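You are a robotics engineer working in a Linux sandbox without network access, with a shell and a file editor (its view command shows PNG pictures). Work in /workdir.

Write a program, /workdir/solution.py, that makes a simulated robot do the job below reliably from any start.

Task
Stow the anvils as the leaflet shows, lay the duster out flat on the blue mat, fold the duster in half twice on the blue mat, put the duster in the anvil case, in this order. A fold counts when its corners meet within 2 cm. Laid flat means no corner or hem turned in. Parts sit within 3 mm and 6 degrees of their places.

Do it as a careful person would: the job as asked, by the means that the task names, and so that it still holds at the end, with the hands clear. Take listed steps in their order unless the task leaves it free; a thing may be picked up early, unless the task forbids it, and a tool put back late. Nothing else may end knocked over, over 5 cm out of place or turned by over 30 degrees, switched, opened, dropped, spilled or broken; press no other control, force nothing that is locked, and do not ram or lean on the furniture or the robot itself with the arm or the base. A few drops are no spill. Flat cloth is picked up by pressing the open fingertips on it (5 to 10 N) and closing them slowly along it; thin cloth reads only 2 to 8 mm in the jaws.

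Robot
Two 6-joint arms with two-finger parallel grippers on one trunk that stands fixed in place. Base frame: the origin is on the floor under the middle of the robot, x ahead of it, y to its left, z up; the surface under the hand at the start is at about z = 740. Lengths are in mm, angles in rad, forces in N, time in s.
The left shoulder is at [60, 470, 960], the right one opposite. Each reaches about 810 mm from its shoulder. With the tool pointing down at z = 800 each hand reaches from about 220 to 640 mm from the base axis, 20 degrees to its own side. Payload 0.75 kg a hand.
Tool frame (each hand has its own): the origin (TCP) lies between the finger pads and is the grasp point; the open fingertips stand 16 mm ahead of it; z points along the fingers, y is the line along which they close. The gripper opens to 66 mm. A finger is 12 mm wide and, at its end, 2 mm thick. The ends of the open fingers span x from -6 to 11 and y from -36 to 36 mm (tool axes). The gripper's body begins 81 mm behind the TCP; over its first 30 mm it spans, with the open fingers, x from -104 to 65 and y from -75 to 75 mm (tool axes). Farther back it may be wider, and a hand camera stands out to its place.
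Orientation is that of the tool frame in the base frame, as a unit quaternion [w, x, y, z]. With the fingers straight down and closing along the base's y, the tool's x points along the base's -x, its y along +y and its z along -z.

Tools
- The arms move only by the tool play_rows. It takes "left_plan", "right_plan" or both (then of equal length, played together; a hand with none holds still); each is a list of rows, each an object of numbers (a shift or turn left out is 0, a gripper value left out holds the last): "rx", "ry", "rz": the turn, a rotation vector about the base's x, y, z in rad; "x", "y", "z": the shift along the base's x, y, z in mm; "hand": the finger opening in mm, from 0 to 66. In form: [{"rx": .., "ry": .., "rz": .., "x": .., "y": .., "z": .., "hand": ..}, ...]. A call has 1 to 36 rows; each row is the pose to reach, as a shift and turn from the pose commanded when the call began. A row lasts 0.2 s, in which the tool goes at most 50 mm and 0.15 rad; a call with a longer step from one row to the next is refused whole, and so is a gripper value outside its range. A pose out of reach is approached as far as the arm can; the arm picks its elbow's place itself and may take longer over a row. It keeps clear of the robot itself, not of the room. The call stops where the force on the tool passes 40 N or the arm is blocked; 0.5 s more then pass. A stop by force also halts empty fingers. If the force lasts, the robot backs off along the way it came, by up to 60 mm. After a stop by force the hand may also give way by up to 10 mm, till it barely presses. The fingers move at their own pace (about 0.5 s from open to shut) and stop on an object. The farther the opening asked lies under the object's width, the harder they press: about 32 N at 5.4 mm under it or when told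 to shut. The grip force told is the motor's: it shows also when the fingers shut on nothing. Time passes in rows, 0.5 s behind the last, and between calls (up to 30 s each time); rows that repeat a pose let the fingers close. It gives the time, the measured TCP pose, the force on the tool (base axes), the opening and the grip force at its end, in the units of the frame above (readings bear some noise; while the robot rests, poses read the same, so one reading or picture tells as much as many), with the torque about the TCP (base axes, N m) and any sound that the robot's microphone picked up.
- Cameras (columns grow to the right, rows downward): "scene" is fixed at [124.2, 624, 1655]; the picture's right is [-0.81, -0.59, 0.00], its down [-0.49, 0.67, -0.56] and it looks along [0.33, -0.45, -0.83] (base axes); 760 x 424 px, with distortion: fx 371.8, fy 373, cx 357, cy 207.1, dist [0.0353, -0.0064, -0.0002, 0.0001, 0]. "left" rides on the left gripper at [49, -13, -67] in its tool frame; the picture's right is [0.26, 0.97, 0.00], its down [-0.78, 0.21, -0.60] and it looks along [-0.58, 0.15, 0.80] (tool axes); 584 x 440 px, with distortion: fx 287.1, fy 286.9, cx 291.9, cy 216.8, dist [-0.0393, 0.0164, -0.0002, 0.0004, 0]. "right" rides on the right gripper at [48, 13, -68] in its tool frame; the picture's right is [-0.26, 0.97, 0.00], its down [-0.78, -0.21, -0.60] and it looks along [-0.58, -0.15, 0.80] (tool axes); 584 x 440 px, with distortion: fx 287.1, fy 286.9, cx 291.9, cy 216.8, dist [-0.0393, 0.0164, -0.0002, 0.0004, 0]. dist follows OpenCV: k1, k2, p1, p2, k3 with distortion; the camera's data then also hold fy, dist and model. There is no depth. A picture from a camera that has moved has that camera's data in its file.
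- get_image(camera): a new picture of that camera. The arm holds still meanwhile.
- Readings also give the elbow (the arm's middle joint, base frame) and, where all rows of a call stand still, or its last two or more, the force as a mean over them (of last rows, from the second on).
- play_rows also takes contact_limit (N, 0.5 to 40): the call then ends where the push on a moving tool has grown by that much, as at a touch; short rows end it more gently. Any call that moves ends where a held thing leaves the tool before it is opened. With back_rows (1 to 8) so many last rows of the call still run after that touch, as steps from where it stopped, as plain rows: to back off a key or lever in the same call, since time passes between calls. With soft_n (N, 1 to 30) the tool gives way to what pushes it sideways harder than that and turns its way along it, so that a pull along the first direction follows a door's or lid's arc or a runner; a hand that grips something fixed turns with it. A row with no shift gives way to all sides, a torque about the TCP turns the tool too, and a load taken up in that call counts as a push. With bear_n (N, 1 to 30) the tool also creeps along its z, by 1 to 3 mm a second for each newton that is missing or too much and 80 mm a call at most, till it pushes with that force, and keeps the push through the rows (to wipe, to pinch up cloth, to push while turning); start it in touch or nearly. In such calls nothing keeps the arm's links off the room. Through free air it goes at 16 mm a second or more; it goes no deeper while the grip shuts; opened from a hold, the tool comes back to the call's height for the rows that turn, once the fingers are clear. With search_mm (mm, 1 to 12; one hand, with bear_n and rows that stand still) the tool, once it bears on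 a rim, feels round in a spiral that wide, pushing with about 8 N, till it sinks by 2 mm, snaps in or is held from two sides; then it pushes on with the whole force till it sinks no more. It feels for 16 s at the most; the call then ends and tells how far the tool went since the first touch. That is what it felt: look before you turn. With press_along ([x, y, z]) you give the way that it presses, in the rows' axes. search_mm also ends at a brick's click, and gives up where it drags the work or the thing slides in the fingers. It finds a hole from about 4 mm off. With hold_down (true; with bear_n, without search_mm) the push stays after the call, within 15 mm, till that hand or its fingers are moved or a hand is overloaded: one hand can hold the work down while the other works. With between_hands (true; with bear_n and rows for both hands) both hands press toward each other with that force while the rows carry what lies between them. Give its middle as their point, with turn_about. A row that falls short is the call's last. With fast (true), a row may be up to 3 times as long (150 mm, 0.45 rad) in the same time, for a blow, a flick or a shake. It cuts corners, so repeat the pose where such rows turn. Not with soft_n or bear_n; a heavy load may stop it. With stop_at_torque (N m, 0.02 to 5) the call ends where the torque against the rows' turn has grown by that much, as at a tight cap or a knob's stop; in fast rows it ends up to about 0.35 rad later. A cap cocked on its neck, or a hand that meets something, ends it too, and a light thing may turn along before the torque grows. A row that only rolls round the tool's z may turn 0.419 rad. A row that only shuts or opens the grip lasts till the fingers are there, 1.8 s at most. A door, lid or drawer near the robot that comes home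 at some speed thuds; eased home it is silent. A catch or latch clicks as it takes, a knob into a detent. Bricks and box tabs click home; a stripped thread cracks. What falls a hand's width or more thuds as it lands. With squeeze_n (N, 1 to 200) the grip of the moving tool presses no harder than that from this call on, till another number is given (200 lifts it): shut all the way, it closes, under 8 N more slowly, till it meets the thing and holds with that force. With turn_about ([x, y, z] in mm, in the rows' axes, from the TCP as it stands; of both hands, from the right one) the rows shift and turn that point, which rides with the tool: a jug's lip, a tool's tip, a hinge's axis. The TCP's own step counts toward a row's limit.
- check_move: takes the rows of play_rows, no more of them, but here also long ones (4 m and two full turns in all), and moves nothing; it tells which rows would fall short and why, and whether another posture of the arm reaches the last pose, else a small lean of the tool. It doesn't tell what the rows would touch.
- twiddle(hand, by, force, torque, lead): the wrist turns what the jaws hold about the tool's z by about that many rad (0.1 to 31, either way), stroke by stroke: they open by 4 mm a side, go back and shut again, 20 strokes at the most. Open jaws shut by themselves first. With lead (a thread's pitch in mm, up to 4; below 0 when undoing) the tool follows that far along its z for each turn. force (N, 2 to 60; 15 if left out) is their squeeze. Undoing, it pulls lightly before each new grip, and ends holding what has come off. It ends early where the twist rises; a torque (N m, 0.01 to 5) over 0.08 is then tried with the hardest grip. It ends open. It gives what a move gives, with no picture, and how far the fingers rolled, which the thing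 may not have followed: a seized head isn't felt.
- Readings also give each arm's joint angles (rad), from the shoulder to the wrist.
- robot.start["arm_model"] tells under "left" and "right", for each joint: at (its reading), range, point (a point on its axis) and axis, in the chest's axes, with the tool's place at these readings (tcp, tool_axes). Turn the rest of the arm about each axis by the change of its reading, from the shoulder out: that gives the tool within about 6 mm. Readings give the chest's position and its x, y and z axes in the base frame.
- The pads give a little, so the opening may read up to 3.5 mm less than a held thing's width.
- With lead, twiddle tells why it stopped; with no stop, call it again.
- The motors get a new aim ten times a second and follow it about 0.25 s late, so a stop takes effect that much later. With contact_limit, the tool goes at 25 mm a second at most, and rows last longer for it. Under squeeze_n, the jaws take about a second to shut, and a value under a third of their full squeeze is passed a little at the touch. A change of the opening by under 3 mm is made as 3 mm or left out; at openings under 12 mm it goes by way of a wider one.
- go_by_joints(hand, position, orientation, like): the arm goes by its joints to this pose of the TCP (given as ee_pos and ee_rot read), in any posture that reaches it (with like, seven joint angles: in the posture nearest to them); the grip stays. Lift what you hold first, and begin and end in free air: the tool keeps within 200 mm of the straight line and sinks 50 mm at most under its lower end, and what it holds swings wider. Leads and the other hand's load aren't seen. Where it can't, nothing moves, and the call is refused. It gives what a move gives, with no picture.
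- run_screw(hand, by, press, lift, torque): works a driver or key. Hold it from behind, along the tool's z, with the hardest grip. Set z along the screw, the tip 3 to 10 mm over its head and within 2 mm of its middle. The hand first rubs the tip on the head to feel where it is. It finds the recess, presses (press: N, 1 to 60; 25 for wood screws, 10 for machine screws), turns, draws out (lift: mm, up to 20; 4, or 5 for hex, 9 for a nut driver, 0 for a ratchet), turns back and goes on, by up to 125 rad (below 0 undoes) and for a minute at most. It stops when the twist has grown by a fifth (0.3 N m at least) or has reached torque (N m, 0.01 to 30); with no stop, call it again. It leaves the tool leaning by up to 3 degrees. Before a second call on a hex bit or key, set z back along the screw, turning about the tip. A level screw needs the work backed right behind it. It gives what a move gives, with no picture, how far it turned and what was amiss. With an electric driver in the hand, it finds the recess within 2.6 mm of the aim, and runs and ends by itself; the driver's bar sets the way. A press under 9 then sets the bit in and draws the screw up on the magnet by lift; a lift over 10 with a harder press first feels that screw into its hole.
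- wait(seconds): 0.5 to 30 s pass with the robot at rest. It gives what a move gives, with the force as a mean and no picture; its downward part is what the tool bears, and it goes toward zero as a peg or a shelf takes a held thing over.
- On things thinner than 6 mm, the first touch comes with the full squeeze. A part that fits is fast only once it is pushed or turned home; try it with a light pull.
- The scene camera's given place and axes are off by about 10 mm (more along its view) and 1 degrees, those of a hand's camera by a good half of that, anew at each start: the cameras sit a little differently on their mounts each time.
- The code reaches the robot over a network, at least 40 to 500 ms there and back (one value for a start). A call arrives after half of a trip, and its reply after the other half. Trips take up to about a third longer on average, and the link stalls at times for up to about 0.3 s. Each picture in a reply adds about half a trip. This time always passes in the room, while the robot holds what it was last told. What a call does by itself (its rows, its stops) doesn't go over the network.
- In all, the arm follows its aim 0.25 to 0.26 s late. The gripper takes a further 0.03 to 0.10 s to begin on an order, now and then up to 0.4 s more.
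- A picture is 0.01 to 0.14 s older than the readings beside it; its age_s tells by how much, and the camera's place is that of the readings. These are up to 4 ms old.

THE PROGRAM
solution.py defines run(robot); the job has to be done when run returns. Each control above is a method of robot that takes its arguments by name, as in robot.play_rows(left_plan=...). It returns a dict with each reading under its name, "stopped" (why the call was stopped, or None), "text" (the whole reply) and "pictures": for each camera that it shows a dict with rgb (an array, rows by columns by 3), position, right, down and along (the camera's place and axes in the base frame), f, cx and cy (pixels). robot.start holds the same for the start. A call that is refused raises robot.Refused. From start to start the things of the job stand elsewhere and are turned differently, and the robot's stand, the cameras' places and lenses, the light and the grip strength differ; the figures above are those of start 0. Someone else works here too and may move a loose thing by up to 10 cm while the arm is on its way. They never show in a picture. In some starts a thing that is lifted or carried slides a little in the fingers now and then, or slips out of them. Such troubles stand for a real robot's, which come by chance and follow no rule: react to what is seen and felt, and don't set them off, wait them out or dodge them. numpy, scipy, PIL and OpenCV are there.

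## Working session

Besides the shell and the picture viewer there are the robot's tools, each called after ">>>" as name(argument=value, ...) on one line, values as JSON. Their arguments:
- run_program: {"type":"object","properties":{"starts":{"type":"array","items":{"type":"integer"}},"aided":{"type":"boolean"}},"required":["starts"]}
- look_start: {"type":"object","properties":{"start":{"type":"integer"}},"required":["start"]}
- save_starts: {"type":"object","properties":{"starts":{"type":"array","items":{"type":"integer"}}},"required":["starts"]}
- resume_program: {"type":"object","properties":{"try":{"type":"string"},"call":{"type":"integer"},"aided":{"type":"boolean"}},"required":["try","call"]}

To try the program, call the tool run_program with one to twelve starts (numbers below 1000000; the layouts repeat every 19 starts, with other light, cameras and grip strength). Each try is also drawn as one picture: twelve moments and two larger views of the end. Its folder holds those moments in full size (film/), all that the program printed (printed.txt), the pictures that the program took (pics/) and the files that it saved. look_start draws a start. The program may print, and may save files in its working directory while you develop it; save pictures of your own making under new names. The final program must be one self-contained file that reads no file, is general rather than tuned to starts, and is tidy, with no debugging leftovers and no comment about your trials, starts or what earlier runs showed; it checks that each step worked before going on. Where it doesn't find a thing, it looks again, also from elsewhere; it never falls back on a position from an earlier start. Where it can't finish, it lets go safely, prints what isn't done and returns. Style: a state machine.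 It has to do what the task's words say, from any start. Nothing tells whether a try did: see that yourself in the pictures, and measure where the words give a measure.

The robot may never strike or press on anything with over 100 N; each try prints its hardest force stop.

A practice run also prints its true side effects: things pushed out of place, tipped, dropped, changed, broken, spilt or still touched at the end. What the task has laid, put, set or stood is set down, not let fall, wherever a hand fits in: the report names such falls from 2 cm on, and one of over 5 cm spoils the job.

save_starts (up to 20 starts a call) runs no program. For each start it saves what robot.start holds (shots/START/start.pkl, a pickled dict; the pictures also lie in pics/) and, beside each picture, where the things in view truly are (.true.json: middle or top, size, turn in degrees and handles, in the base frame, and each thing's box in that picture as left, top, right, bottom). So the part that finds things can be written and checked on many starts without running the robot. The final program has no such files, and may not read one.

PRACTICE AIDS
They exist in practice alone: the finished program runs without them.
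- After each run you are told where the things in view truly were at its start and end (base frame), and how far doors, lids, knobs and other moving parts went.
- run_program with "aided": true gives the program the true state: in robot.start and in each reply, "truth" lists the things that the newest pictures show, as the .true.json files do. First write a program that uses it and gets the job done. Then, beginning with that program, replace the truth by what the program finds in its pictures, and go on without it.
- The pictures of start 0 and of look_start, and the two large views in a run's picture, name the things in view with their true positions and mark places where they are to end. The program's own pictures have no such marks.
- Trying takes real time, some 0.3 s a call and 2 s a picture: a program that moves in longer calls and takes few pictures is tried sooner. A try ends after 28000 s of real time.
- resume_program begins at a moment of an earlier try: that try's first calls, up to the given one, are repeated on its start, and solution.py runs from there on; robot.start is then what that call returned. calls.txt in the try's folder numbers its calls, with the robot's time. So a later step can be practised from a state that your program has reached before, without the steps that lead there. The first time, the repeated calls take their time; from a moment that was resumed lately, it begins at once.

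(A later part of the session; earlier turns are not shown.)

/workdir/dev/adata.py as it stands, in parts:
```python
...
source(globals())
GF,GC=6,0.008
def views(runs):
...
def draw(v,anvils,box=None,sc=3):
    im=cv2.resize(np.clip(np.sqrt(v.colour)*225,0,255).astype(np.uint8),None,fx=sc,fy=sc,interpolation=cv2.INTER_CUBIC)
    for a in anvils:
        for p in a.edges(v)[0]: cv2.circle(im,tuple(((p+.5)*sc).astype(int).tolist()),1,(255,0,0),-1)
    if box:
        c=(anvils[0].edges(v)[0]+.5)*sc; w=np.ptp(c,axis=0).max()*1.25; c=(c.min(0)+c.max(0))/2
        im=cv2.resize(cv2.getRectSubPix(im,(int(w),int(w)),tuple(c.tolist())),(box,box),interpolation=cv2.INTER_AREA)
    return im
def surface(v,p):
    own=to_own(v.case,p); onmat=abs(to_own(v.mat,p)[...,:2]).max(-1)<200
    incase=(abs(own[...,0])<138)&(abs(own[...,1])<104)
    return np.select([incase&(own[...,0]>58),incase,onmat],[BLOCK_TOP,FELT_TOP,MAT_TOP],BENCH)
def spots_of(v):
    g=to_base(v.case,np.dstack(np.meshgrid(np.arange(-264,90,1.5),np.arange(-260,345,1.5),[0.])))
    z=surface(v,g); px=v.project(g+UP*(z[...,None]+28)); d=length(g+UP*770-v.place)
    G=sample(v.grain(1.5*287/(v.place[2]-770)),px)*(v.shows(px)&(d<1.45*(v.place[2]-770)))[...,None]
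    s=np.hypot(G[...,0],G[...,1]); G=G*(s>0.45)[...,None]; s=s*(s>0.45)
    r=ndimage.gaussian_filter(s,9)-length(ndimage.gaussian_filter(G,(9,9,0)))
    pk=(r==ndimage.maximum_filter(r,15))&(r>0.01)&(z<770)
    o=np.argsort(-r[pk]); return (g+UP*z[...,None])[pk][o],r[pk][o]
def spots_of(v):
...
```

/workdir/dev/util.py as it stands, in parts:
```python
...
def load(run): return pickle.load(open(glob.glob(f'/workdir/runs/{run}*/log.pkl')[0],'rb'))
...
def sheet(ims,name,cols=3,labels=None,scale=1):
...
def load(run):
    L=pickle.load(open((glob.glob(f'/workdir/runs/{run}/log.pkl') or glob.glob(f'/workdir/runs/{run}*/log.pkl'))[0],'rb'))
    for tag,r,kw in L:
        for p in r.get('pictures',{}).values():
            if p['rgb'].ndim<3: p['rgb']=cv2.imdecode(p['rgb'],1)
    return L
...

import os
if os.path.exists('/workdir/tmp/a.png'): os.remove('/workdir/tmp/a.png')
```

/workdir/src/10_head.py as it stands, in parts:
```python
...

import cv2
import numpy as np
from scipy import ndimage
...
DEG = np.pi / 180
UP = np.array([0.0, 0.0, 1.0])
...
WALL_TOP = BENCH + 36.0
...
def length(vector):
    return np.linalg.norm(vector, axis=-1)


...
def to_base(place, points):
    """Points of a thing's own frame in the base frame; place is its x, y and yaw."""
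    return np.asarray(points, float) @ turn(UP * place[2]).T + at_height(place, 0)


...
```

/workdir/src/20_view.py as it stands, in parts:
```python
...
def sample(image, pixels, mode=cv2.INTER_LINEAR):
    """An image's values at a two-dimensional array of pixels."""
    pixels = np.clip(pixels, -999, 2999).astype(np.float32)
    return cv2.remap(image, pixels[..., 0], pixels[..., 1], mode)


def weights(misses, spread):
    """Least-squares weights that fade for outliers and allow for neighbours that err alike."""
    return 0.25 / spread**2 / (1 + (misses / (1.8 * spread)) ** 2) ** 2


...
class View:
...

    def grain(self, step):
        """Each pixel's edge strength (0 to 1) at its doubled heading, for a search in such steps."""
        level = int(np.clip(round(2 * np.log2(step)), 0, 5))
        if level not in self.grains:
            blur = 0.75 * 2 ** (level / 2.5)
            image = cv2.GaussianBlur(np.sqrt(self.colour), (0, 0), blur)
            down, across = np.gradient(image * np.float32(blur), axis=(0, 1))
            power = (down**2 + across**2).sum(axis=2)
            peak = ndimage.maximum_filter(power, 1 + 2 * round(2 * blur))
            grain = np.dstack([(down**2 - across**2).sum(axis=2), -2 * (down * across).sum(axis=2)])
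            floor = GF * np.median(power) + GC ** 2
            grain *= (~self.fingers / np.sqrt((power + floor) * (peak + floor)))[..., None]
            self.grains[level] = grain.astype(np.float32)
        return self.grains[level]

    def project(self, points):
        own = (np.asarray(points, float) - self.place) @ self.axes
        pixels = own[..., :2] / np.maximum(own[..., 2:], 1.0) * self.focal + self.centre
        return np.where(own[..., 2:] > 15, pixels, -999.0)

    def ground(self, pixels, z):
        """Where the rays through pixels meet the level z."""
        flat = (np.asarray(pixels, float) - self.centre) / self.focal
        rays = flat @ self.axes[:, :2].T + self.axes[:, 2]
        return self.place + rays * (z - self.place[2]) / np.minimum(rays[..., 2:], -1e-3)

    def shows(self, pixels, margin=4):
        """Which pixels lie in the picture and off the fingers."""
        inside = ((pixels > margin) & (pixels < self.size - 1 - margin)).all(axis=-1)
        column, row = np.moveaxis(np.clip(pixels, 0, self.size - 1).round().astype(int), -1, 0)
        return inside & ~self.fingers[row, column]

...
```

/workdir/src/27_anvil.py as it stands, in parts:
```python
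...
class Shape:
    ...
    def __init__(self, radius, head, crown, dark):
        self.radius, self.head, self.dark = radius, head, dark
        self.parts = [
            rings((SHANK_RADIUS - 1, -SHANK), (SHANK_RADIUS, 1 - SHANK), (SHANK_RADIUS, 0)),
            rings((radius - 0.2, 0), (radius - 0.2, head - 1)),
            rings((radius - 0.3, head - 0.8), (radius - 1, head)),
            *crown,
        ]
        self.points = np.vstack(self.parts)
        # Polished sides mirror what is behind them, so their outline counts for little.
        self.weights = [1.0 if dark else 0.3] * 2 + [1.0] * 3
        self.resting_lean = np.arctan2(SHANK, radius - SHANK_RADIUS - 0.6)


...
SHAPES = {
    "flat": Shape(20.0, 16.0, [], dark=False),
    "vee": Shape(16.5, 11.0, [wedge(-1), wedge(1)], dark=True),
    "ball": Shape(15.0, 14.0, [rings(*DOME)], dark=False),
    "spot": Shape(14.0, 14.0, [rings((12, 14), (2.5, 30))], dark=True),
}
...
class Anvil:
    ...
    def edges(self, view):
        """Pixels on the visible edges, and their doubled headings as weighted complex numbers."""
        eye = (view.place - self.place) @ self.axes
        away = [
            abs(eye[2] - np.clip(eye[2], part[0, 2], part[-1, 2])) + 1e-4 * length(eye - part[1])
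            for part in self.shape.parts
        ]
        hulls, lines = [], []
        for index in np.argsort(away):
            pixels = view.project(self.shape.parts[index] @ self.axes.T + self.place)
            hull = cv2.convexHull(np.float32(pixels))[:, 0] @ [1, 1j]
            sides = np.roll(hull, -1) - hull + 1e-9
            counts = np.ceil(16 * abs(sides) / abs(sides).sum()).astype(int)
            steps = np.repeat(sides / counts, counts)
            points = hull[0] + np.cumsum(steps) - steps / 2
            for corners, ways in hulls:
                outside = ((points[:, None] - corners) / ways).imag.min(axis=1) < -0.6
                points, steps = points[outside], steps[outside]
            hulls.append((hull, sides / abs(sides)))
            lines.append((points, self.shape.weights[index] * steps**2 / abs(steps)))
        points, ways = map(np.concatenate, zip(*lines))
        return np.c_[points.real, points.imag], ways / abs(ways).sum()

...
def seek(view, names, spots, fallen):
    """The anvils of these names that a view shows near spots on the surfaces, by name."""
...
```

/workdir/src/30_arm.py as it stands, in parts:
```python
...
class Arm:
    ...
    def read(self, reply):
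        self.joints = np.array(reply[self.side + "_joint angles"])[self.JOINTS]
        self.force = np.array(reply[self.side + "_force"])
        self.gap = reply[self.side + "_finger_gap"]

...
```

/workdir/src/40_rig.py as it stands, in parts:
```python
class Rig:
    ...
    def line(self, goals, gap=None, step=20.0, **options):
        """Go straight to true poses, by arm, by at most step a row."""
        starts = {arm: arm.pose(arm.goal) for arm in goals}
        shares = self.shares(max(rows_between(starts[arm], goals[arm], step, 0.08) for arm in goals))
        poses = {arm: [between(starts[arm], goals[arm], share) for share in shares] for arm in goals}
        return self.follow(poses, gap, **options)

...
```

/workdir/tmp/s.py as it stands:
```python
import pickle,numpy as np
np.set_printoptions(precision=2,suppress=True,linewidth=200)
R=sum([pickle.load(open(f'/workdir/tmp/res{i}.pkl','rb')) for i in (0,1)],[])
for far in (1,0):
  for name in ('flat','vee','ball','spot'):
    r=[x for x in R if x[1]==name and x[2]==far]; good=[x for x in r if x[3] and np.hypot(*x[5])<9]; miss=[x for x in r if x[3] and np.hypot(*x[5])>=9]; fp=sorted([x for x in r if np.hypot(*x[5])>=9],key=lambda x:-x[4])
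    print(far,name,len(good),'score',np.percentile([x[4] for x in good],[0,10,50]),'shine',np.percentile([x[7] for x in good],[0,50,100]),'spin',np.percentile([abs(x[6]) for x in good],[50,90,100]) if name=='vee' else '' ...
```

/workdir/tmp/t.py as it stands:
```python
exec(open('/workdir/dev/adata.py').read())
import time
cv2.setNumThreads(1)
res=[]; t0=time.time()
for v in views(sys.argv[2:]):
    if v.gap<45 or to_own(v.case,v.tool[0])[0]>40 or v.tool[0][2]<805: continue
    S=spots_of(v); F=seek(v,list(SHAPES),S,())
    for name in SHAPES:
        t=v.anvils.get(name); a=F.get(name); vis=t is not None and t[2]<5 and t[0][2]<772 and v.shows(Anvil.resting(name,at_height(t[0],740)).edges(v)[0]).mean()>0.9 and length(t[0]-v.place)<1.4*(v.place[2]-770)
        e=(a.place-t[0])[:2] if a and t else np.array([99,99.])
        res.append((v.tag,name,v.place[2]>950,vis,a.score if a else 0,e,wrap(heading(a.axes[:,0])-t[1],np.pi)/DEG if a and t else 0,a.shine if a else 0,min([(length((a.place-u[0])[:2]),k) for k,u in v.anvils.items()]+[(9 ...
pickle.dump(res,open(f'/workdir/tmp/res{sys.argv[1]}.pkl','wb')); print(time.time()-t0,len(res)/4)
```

```bash
cd /workdir && cat > tmp/u.py <<'E'
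exec(open('/workdir/dev/adata.py').read())
R=sum([pickle.load(open(f'/workdir/tmp/res{i}.pkl','rb')) for i in (0,1)],[])
tags=[x[0] for x in R if x[1]=='ball' and ((np.hypot(*x[5])>=9 and (x[4]>0.36 or x[3])) or (x[3] and x[4]<0.38))]
ims=[];lab=[]
for v in views(sorted({t.split(':')[0] for t in tags})):
    if v.tag in tags:
        a=seek(v,list(SHAPES),spots_of(v),())['ball']; ims.append(draw(v,[a],170)); lab.append(v.tag[9:]+' %.2f'%a.score); print(v.tag,(a.place-v.anvils['ball'][0])[:2] if 'ball' in v.anvils else '',end='; ')
sheet(ims,'/workdir/tmp/a.png',7,lab)
E
python tmp/u.py
```

```text
032_start0:14 [-21.5 -13.3]; 032_start11:12 [ 45.8 259.9]; 032_start11:14 [ 48.  275.6]; 032_start5:14 [-24.9 -13.6]; 033_start10:49 [-4.2  0.8]; 033_start12:12 [-136.8  -67.4]; 033_start12:14 [-26.5 -13.7]; 033_start12:16 [-17.4  -4.8]; 033_start13:12 [ -8.  -26.8]; 033_start2:12 [ 29.4 117.1]; 033_start3:12 [-182.   -40.6]; 033_start3:16 [-19.4   0.4]; 033_start4:12 [-10.2 -18.1]; 033_start4:14 [-9.6  0.5]; 033_start7:14 [-0.3 -0.9]; 033_start7:46 [0.4 0.4]; 033_start9:16 [-0.6  1.1]; 
```

View /workdir/tmp/a.png

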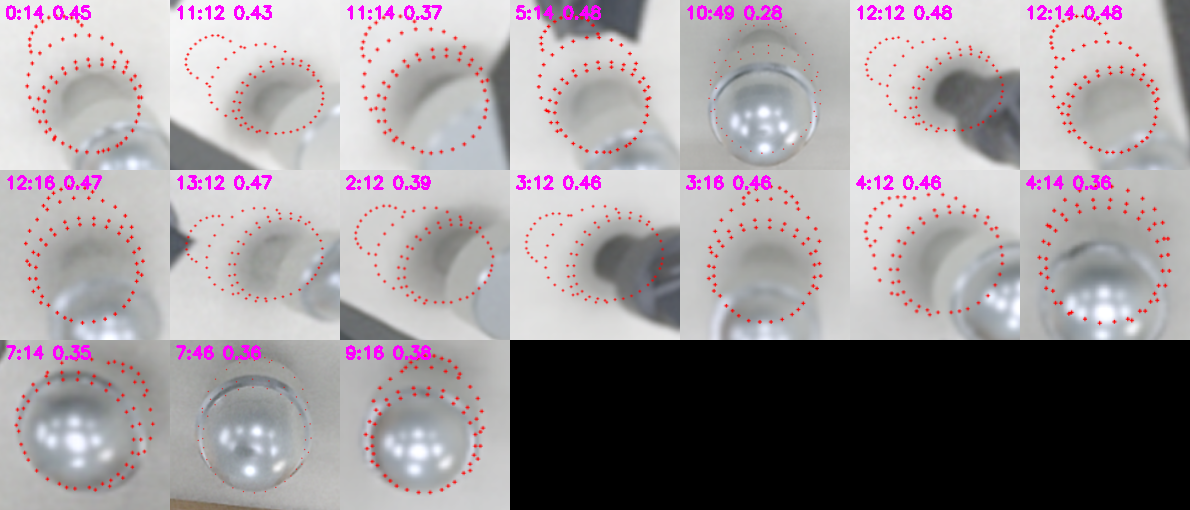

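```bash
cd /workdir && python - <<'E'
s=open('/workdir/src/20_view.py').read()
s=s.replace('''            image = cv2.GaussianBlur(np.sqrt(self.colour), (0, 0), blur)
''','''            image = cv2.GaussianBlur(np.sqrt(self.colour), (0, 0), blur)
''')
s=s.replace('''            floor = GF * np.median(power) + GC ** 2
''','''            shading = ndimage.grey_opening(power, 3 + 2 * round(2 * blur))
            floor = GF * np.median(power) + GC ** 2 + GS * shading
''')
open('/workdir/src/20_view.py','w').write(s)
s=open('/workdir/dev/adata.py').read()
s=s.replace("GF,GC=6,0.008","import os\nGF,GC,GS=eval(os.environ.get('G','6,0.008,8'))")
open('/workdir/dev/adata.py','w').write(s)
E
cat > tmp/ev.sh <<'E'
export OMP_NUM_THREADS=1 OPENBLAS_NUM_THREADS=1; python tmp/t.py 0 032 033_start1 033_start2 >/dev/null & python tmp/t.py 1 033_start{3,4,6,7,9,10,12,13} >/dev/null; wait; python tmp/s.py
E
for g in 3,0.008,10 3,0.014,10; do echo $g; G=$g bash tmp/ev.sh | grep -A1 -E "^. (ball|flat)" | sed 's/other.*//'; done
```

```text
3,0.008,10
1 flat 17 score [0.39 0.48 0.55] shine [0.69 1.27 1.63] spin  miss ['11:16', '1:16']
      fp [('12:14', 0.24, ''), ('11:12', 0.24, ''), ('5:14', 0.24, ''), ('3:14', 0.23, ''), ('0:14', 0.23, '')] 
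--
1 ball 27 score [0.28 0.31 0.38] shine [0.55 0.67 0.85] spin  miss ['4:14']
      fp [('12:14', 0.26, ''), ('11:14', 0.25, ''), ('12:12', 0.24, ''), ('0:12', 0.23, ''), ('4:14', 0.22, '')] 
--
0 flat 9 score [0.39 0.42 0.46] shine [0.63 0.78 1.02] spin  miss ['0:23', '0:25', '11:18', '11:20', '14:18', '5:18', '1:19', '2:19', '12:19', '4:19', '7:19']
      fp [('4:64', 0.22, ''), ('1:64', 0.22, ''), ('0:25', 0.21, ''), ('0:97', 0.21, ''), ('7:61', 0.21, '')] 
--
0 ball 20 score [0.31 0.32 0.37] shine [0.53 0.65 0.78] spin  miss []
      fp [('0:23', 0.19, ''), ('0:25', 0.18, ''), ('11:93', 0.18, ''), ('12:19', 0.17, ''), ('3:19', 0.16, '')] 
3,0.014,10
1 flat 17 score [0.39 0.46 0.55] shine [0.69 1.27 1.63] spin  miss ['11:16', '1:16']
      fp [('11:12', 0.24, ''), ('12:14', 0.24, ''), ('5:14', 0.24, ''), ('3:14', 0.23, ''), ('7:14', 0.23, '')] 
--
1 ball 27 score [0.27 0.3  0.38] shine [0.55 0.67 0.85] spin  miss ['4:14']
      fp [('12:14', 0.25, ''), ('11:14', 0.25, ''), ('12:12', 0.24, ''), ('0:12', 0.23, ''), ('4:14', 0.22, '')] 
--
0 flat 9 score [0.38 0.4  0.44] shine [0.63 0.79 1.02] spin  miss ['0:23', '0:25', '11:18', '11:20', '14:18', '5:18', '1:19', '2:19', '12:19', '4:19', '7:19']
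      fp [('4:64', 0.21, ''), ('1:64', 0.21, ''), ('0:25', 0.2, ''), ('0:97', 0.2, ''), ('7:61', 0.2, '')] 
--
0 ball 20 score [0.3  0.31 0.36] shine [0.53 0.65 0.78] spin  miss []
      fp [('0:23', 0.19, ''), ('0:25', 0.18, ''), ('11:93', 0.18, ''), ('12:19', 0.17, ''), ('4:64', 0.16, '')] 
```

```bash
cd /workdir && cat >> dev/adata.py <<'E'
def spots_of(v):
    g=to_base(v.case,np.dstack(np.meshgrid(np.arange(-264,90,1.5),np.arange(-260,345,1.5),[0.])))
    z=surface(v,g); px=v.project(g+UP*(z[...,None]+28)); d=length(g+UP*770-v.place); ok=v.shows(px)&(d<1.45*(v.place[2]-770)+20)
    s=length(sample(v.grain(1.5*287/(v.place[2]-770)),px))*ok
    r=ndimage.uniform_filter(1.0*(s>0.35),33)
    pk=((r>0.03)&(z<770)&ok)[4::16,::16]
    return (g+UP*z[...,None])[4::16,::16][pk]
E
for g in 3,0.008,6; do echo $g; time G=$g bash tmp/ev.sh | sed 's/other.*//'; done
cat > tmp/u.py <<'E'
exec(open('/workdir/dev/adata.py').read())
import time
cv2.setNumThreads(1)
for v in views(sys.argv[1:]):
    if not any(t[2]>5 for t in v.anvils.values()): continue
    S=spots_of(v); out=[]
    for name,t in v.anvils.items():
        if t[2]<5 or not v.shows(v.project(t[0]),25) or length(t[0]-v.place)>1.4*(v.place[2]-770): continue
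        t0=time.time(); a=seek(v,[name],S,[name]).get(name)
        out.append(f'{name}{t[2]}: '+(f'{a.lean/DEG:.0f} e{length((a.place+a.axes[:,2]*(t[3]/2-24)-t[0])[:2]):.0f} s{a.score:.2f} t{time.time()-t0:.0f}' if a else 'none'))
    if out: print(v.tag[9:],'far' if v.place[2]>950 else '',*out,end=' | ')
E
export OMP_NUM_THREADS=1 OPENBLAS_NUM_THREADS=1 G=3,0.008,6; python tmp/u.py 034_start{8,15} > tmp/o1 & python tmp/u.py 034_start{16,17,18} > tmp/o2; wait; cat tmp/o1 tmp/o2
```

```text
3,0.008,6
1 flat 19 score [0.5  0.52 0.58] shine [0.69 1.27 1.63] spin  miss []
      fp [('11:14', 0.26, ''), ('12:14', 0.26, ''), ('5:14', 0.25, ''), ('3:14', 0.25, ''), ('0:14', 0.25, '')] 
1 vee 31 score [0.4  0.46 0.53] shine [0.2  0.29 0.43] spin [1. 2. 3.] miss []
      fp [('2:16', 0.23, ''), ('4:16', 0.22, ''), ('14:14', 0.18, ''), ('5:102', 0.16, ''), ('6:78', 0.15, '')] 
1 ball 27 score [0.31 0.34 0.41] shine [0.55 0.67 0.85] spin  miss ['4:14']
      fp [('12:14', 0.31, ''), ('12:12', 0.26, ''), ('0:12', 0.24, ''), ('4:14', 0.23, ''), ('1:14', 0.23, '')] 
1 spot 19 score [0.38 0.41 0.49] shine [0.18 0.23 0.35] spin  miss []
      fp [('9:14', 0.17, ''), ('4:14', 0.17, ''), ('7:14', 0.17, ''), ('4:16', 0.16, 'vee'), ('9:16', 0.15, '')] 
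0 flat 20 score [0.42 0.47 0.51] shine [0.51 0.83 1.08] spin  miss []
      fp [('1:49', 0.26, ''), ('13:34', 0.25, ''), ('12:64', 0.24, ''), ('0:97', 0.23, ''), ('1:64', 0.23, '')] 
0 vee 15 score [0.47 0.49 0.51] shine [0.17 0.22 0.29] spin [0. 2. 2.] miss []
      fp [('9:19', 0.19, ''), ('4:49', 0.18, ''), ('3:23', 0.16, ''), ('5:18', 0.16, ''), ('11:70', 0.12, '')] 
0 ball 20 score [0.33 0.35 0.4 ] shine [0.53 0.65 0.78] spin  miss []
      fp [('0:23', 0.2, ''), ('0:25', 0.19, ''), ('4:64', 0.19, ''), ('11:93', 0.19, ''), ('12:19', 0.18, '')] 
0 spot 18 score [0.4  0.42 0.47] shine [0.16 0.22 0.26] spin  miss []
      fp [('9:19', 0.14, ''), ('0:25', 0.14, 'vee'), ('0:18', 0.13, ''), ('6:19', 0.12, ''), ('11:68', 0.1, '')] 
15:58 far flat90: 67 e116 s0.48 t2 spot80: 80 e1 s0.48 t2 | 15:60 far ball90: 90 e1 s0.39 t2 spot80: 80 e2 s0.40 t1 | 15:62 far flat90: 90 e123 s0.36 t1 ball90: 90 e0 s0.35 t1 | 15:64 far flat90: 67 e103 s0.52 t2 vee74: 74 e185 s0.26 t11 ball90: 90 e165 s0.35 t3 | 15:66 far flat90: 67 e136 s0.46 t2 vee74: 90 e163 s0.30 t9 spot80: 80 e0 s0.49 t2 | 15:68  flat90: 67 e96 s0.42 t1 | 15:70  flat90: 90 e19 s0.40 t1 | 15:72  vee74: 74 e0 s0.37 t3 | 15:74  vee74: 74 e1 s0.43 t3 | 15:76  ball90: 90 e69 s0.25 t1 | 15:78  ball90: 90 e1 s0.40 t1 | 15:80  spot80: 80 e1 s0.53 t2 | 15:82  spot80: 80 e1 s0.56 t1 | 8:47  flat180: 90 e163 s0.43 t1 | 8:57 far flat180: 180 e1 s0.52 t2 spot90: 90 e0 s0.31 t2 | 8:59 far flat180: 67 e290 s0.43 t1 | 8:61 far ball77: 77 e17 s0.34 t1 spot90: 90 e2 s0.31 t1 | 8:63 far vee74: 74 e0 s0.40 t12 spot90: 90 e1 s0.32 t3 | 8:65 far vee74: 74 e1 s0.36 t7 | 8:67  flat180: 67 e154 s0.38 t1 | 8:69  flat180: 180 e1 s0.57 t1 | 8:71  vee74: 74 e0 s0.29 t3 | 8:73  vee74: 74 e1 s0.38 t2 | 8:75  ball77: 90 e154 s0.33 t1 | 8:77  ball77: 77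 e0 s0.33 t1 | 8:79  spot90: 90 e1 s0.39 t1 | 8:81  spot90: 90 e0 s0.45 t2 | 16:57 far ball77: 90 e126 s0.34 t3 spot80: 80 e0 s0.46 t3 | 16:59 far spot80: 80 e2 s0.40 t2 | 16:61 far vee74: 74 e1 s0.41 t6 ball77: 77 e264 s0.34 t1 | 16:63 far flat67: 90 e281 s0.47 t3 ball77: 90 e100 s0.31 t3 | 16:65 far flat67: 67 e85 s0.51 t2 spot80: 80 e0 s0.48 t2 | 16:67  flat67: 67 e1 s0.37 t1 | 16:69  flat67: 67 e1 s0.43 t1 | 16:71  vee74: 74 e1 s0.43 t2 | 16:73  vee74: 74 e1 s0.42 t3 | 16:75  ball77: 77 e106 s0.28 t2 | 16:77  ball77: 77 e120 s0.27 t2 | 16:79  spot80: 80 e0 s0.54 t2 | 16:81  spot80: 80 e1 s0.56 t1 | 17:61 far vee74: 74 e1 s0.31 t11 spot80: 80 e1 s0.48 t2 | 17:65 far vee74: 74 e1 s0.35 t6 ball77: 90 e165 s0.29 t1 | 17:67 far flat67: 67 e286 s0.55 t2 vee74: 74 e1 s0.34 t12 ball77: 77 e416 s0.30 t3 | 17:69 far flat67: 67 e81 s0.49 t2 spot80: 80 e1 s0.54 t2 | 17:71  flat67: 67 e1 s0.35 t1 | 17:73  flat67: 67 e1 s0.48 t1 | 17:75  vee74: 74 e1 s0.33 t6 | 17:77  vee74: 74 e0 s0.42 t7 | 17:79  ball77: 90 e69 s0.26 t1 | 17:81  ball77: 77 e108 s0.25 t1 | 17:83  spot80: 80 e1 s0.53 t2 | 17:85  spot80: 80 e1 s0.58 t1 | 18:62 far flat67: 67 e129 s0.47 t2 | 18:66 far flat67: 90 e123 s0.35 t1 ball77: 77 e209 s0.32 t1 | 18:68 far flat67: 67 e110 s0.54 t2 spot80: 80 e1 s0.40 t3 | 18:70 far spot80: 90 e1 s0.41 t3 | 18:72  flat67: 67 e84 s0.33 t2 | 18:74  flat67: 67 e1 s0.33 t2 | 
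real	0m35.005s
user	1m7.626s
sys	0m1.091s
```

```bash
cd /workdir && python - <<'E'
import cv2; print(cv2.__version__, cv2.createLineSegmentDetector())
s=open('/workdir/src/20_view.py').read()
s=s.replace("grain *= (~self.fingers / np","grain *= (~self.scenery / np")
s=s.replace('''    def grain(self, step):''','''    @cached_property
    def scenery(self):
        """The pixels of the fingers and of straight edges too long to be an anvil's."""
        mask = self.fingers.astype(np.uint8)
        for channel in (0, 2):
            grey = np.uint8(np.clip(200 * np.sqrt(self.colour[..., channel]), 0, 255))
            lines = cv2.createLineSegmentDetector().detect(grey)[0]
            for ends in np.reshape([] if lines is None else lines, (-1, 2, 2)):
                if length(np.subtract(*self.ground(ends, WALL_TOP))) > 36:
                    cv2.line(mask, *ends.round().astype(int).tolist(), 1, 5)
        return mask > 0

    def grain(self, step):''')
open('/workdir/src/20_view.py','w').write(s)
s=open('/workdir/src/10_head.py').read()
s=s.replace("import cv2\n","from functools import cached_property\n\nimport cv2\n",1)
open('/workdir/src/10_head.py','w').write(s)
E
sed -i "s/'6,0.008,8'/'3,0.008,6'/" dev/adata.py
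sed -i 's/ t{time.time()-t0:.0f}//' tmp/u.py
export OMP_NUM_THREADS=1 OPENBLAS_NUM_THREADS=1; bash tmp/ev.sh | sed 's/other.*//; s/shine.*spin//'; python tmp/u.py 034_start{8,15} > tmp/o1 & python tmp/u.py 034_start{16,17,18} > tmp/o2; wait; cat tmp/o1 tmp/o2 | sed -E 's/ ?spot[0-9]+: [0-9]+ e[0-2] s0\.[3-6][0-9]//g'
```

```text
4.12.0 < cv2.LineSegmentDetector 0x7fd601d5cbf0>
1 flat 19 score [0.5  0.52 0.58]   miss []
      fp [('12:14', 0.23, 'ball'), ('9:82', 0.16, ''), ('0:118', 0.15, ''), ('13:16', 0.15, ''), ('1:78', 0.15, '')] 
1 vee 31 score [0.4  0.45 0.53]  [1. 2. 3.] miss []
      fp [('13:78', 0.12, ''), ('6:78', 0.12, ''), ('14:14', 0.12, 'vee'), ('9:82', 0.11, ''), ('0:118', 0.11, '')] 
1 ball 27 score [0.31 0.33 0.41]   miss ['4:14']
      fp [('12:14', 0.31, ''), ('2:14', 0.17, ''), ('1:14', 0.16, ''), ('11:41', 0.16, ''), ('6:78', 0.15, '')] 
1 spot 19 score [0.37 0.41 0.49]   miss []
      fp [('4:16', 0.16, 'vee'), ('7:16', 0.08, ''), ('9:82', 0.07, ''), ('6:78', 0.07, ''), ('1:78', 0.06, '')] 
0 flat 20 score [0.42 0.47 0.51]   miss []
      fp [('14:93', 0.15, ''), ('5:44', 0.15, ''), ('5:86', 0.14, ''), ('14:44', 0.13, ''), ('2:64', 0.13, '')] 
0 vee 15 score [0.47 0.49 0.51]  [0. 2. 2.] miss []
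      fp [('3:53', 0.12, ''), ('3:19', 0.1, ''), ('9:19', 0.09, ''), ('5:20', 0.08, ''), ('6:19', 0.08, '')] 
0 ball 20 score [0.33 0.35 0.4 ]   miss []
      fp [('7:61', 0.16, ''), ('0:23', 0.15, ''), ('3:19', 0.15, ''), ('11:43', 0.15, ''), ('0:97', 0.15, '')] 
0 spot 18 score [0.38 0.41 0.47]   miss []
      fp [('0:25', 0.14, 'vee'), ('2:34', 0.1, ''), ('13:19', 0.08, ''), ('14:68', 0.08, 'spot'), ('0:50', 0.06, 'ball')] 
15:58 far flat90: 90 e142 s0.35 | 15:60 far ball90: 90 e1 s0.39 | 15:62 far flat90: 90 e162 s0.36 ball90: 90 e0 s0.35 | 15:64 far flat90: 67 e154 s0.36 vee74: 90 e216 s0.25 ball90: 90 e165 s0.35 | 15:66 far flat90: 67 e154 s0.42 vee74: 74 e1 s0.35 | 15:68  flat90: 67 e129 s0.24 | 15:70  flat90: 90 e19 s0.40 | 15:72  vee74: 74 e0 s0.37 | 15:74  vee74: 74 e1 s0.43 | 15:76  ball90: 90 e13 s0.25 | 15:78  ball90: 90 e0 s0.40 | 15:80  | 15:82  | 8:47  flat180: 180 e2 s0.39 | 8:57 far flat180: 180 e1 s0.52 | 8:59 far flat180: 180 e0 s0.42 | 8:61 far ball77: 77 e17 s0.34 | 8:63 far vee74: 74 e0 s0.40 | 8:65 far vee74: 74 e1 s0.36 | 8:67  flat180: 67 e91 s0.31 | 8:69  flat180: 180 e1 s0.57 | 8:71  vee74: 74 e0 s0.29 | 8:73  vee74: 74 e1 s0.38 | 8:75  ball77: 90 e154 s0.33 | 8:77  ball77: 77 e0 s0.33 | 8:79  | 8:81  | 16:57 far ball77: 90 e126 s0.34 | 16:59 far | 16:61 far vee74: 74 e1 s0.41 ball77: 77 e264 s0.34 | 16:63 far flat67: 67 e0 s0.41 ball77: 77 e23 s0.28 | 16:65 far flat67: 67 e157 s0.39 | 16:67  flat67: 67 e1 s0.37 | 16:69  flat67: 67 e1 s0.43 | 16:71  vee74: 74 e1 s0.43 | 16:73  vee74: 74 e1 s0.42 | 16:75  ball77: 77 e21 s0.22 | 16:77  ball77: 90 e135 s0.24 | 16:79  | 16:81  | 17:61 far vee74: 74 e1 s0.31 | 17:65 far vee74: 74 e1 s0.35 ball77: 90 e200 s0.25 | 17:67 far flat67: 67 e1 s0.49 vee74: 74 e1 s0.34 ball77: 77 e416 s0.30 | 17:69 far flat67: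 67 e2 s0.39 | 17:71  flat67: 67 e1 s0.35 | 17:73  flat67: 67 e1 s0.48 | 17:75  vee74: 74 e1 s0.33 | 17:77  vee74: 74 e0 s0.42 | 17:79  ball77: 77 e14 s0.23 | 17:81  ball77: 77 e1 s0.33 | 17:83  | 17:85  | 18:62 far flat67: 67 e2 s0.40 | 18:66 far flat67: 67 e1 s0.48 ball77: 77 e209 s0.32 | 18:68 far flat67: 67 e104 s0.36 | 18:70 far | 18:72  flat67: 67 e2 s0.32 | 18:74  flat67: 67 e0 s0.34 | 
```

```bash
cd /workdir && python - <<'E'
s=open('/workdir/src/27_anvil.py').read()
s=s.replace('''        # Polished sides mirror what is behind them, so their outline counts for little.
        self.weights = [1.0 if dark else 0.3] * 2 + [1.0] * 3
''','')
s=s.replace('''            lines.append((points, self.shape.weights[index] * steps**2 / abs(steps)))
''','''            # Upright polished sides mirror the bench, so their outline counts for little.
            faint = index < 2 and self.lean < 0.5 and not self.shape.dark
            lines.append((points, (0.3 if faint else 1.0) * steps**2 / abs(steps)))
''')
open('/workdir/src/27_anvil.py','w').write(s)
E
cat > tmp/u.py <<'E'
exec(open('/workdir/dev/adata.py').read())
cv2.setNumThreads(1); ims=[];lab=[]
for v in views(sys.argv[1:]):
    todo=[n for n,t in v.anvils.items() if n in('flat','ball') and not(t[2]<5 or not v.shows(v.project(t[0]),25) or length(t[0]-v.place)>1.4*(v.place[2]-770))]
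    if not todo: continue
    F=seek(v,list(SHAPES),spots_of(v),['flat','ball','spot'])
    for name in todo:
        t=v.anvils[name]; a=F.get(name)
        if not a: print(v.tag,name,'none'); continue
        e=length((a.place+a.axes[:,2]*(t[3]/2-24)-t[0])[:2]); print(f'{v.tag[9:]} {name}{t[2]} e{e:.0f} s{a.score:.2f}',end=' | ')
        if e>4: ims.append(draw(v,[a],150)); lab.append(f'{v.tag[9:]} {a.score:.2f}')
sheet(ims,'/workdir/tmp/a.png',8,lab)
E
python tmp/u.py 034
```

```text
15:58 flat90 e0 s0.26 | 15:60 ball90 e1 s0.31 | 15:62 flat90 e0 s0.26 | 15:62 ball90 e1 s0.30 | 15:64 flat90 e157 s0.29 | 15:64 ball90 e172 s0.34 | 15:66 flat90 e8 s0.20 | 15:68 flat90 e5 s0.22 | 15:70 flat90 e18 s0.30 | 15:76 ball90 e16 s0.22 | 15:78 ball90 e1 s0.36 | 16:57 ball77 e20 s0.25 | 16:61 ball77 e1 s0.29 | 16:63 flat67 e0 s0.39 | 16:63 ball77 e13 s0.21 | 16:65 flat67 e1 s0.27 | 16:67 flat67 e1 s0.35 | 16:69 flat67 e1 s0.36 | 16:75 ball77 e0 s0.20 | 16:77 ball77 e11 s0.12 | 17:65 ball77 e189 s0.16 | 17:67 flat67 e1 s0.44 | 17:67 ball77 e20 s0.26 | 17:69 flat67 e2 s0.32 | 17:71 flat67 e1 s0.32 | 17:73 flat67 e1 s0.42 | 17:79 ball77 e3 s0.19 | 17:81 ball77 e1 s0.35 | 18:62 flat67 e2 s0.35 | 18:66 flat67 e1 s0.47 | 18:66 ball77 e11 s0.20 | 18:68 flat67 e0 s0.28 | 18:72 flat67 e2 s0.26 | 18:74 flat67 e1 s0.30 | 8:47 flat180 e2 s0.39 | 8:57 flat180 e1 s0.52 | 8:59 flat180 e0 s0.42 | 8:61 ball77 e129 s0.19 | 8:67 flat180 e1 s0.27 | 8:69 flat180 e1 s0.57 | 8:75 ball77 e155 s0.21 | 8:77 ball77 e1 s0.34 | 
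```

View /workdir/tmp/a.png

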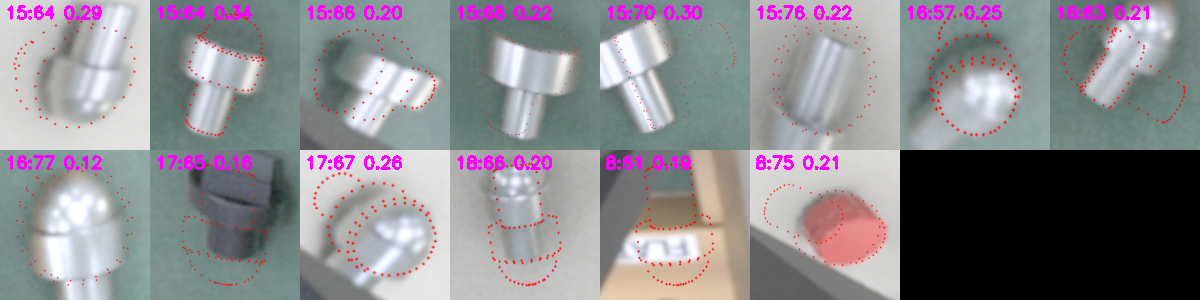

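```bash
cd /workdir && python - <<'E'
s=open('/workdir/src/27_anvil.py').read()
s=s.replace('''        hulls, lines = [], []
''','''        # Polished sides mirror the surface: upright they hardly show, lying they look slimmer.
        polished, lying = not self.shape.dark, 0.5 < self.lean < 2.5
        axes = self.axes * [1, GIRTH if polished and lying else 1, 1]
        hulls, lines = [], []
''').replace("self.shape.parts[index] @ self.axes.T","self.shape.parts[index] @ axes.T").replace('''            # Upright polished sides mirror the bench, so their outline counts for little.
            faint = index < 2 and self.lean < 0.5 and not self.shape.dark
''','''            faint = polished and not lying and index < 2
''')
open('/workdir/src/27_anvil.py','w').write(s)
E
echo "GIRTH=float(os.environ.get('GIRTH',0.85))" >> dev/adata.py
export OMP_NUM_THREADS=1 OPENBLAS_NUM_THREADS=1; sed -i 's/^sheet.*//' tmp/u.py; GIRTH=0.8 python tmp/u.py 034 > tmp/o1 & GIRTH=0.88 python tmp/u.py 034 > tmp/o2; wait; for f in tmp/o1 tmp/o2; do sed -E 's/[0-9]+:[0-9]+ //g; s/ \|/,/g' $f; echo; echo; done
```

```text
flat90 e2 s0.23, ball90 e1 s0.28, flat90 e2 s0.26, ball90 e3 s0.34, flat90 e1 s0.46, ball90 e2 s0.30, flat90 e128 s0.28, flat90 e1 s0.27, flat90 e1 s0.40, ball90 e16 s0.22, ball90 e2 s0.30, ball77 e20 s0.25, ball77 e2 s0.23, flat67 e4 s0.24, ball77 e1 s0.26, flat67 e1 s0.26, flat67 e1 s0.23, flat67 e1 s0.26, ball77 e0 s0.24, ball77 e1 s0.23, ball77 e195 s0.17, flat67 e400 s0.32, ball77 e409 s0.26, flat67 e2 s0.27, flat67 e16 s0.24, flat67 e3 s0.28, ball77 e2 s0.21, ball77 e2 s0.29, flat67 e3 s0.27, flat67 e3 s0.32, ball77 e10 s0.23, flat67 e205 s0.30, flat67 e6 s0.21, flat67 e2 s0.23, flat180 e2 s0.39, flat180 e1 s0.52, flat180 e0 s0.42, ball77 e130 s0.18, flat180 e1 s0.27, flat180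 e1 s0.57, ball77 e157 s0.20, ball77 e3 s0.28, 

flat90 e1 s0.24, ball90 e1 s0.31, flat90 e1 s0.25, ball90 e1 s0.37, flat90 e1 s0.42, ball90 e2 s0.31, flat90 e128 s0.27, flat90 e1 s0.28, flat90 e0 s0.37, ball90 e16 s0.22, ball90 e1 s0.34, ball77 e20 s0.25, ball77 e1 s0.26, flat67 e2 s0.31, ball77 e1 s0.26, flat67 e1 s0.29, flat67 e2 s0.28, flat67 e2 s0.31, ball77 e0 s0.23, ball77 e1 s0.20, ball77 e189 s0.18, flat67 e13 s0.36, ball77 e20 s0.26, flat67 e1 s0.30, flat67 e2 s0.26, flat67 e1 s0.34, ball77 e2 s0.21, ball77 e2 s0.29, flat67 e1 s0.32, flat67 e2 s0.38, ball77 e11 s0.19, flat67 e205 s0.30, flat67 e1 s0.23, flat67 e1 s0.27, flat180 e2 s0.39, flat180 e1 s0.52, flat180 e0 s0.42, ball77 e130 s0.18, flat180 e1 s0.27, flat180 e1 s0.57, ball77 e157 s0.21, ball77 e2 s0.27, 
```

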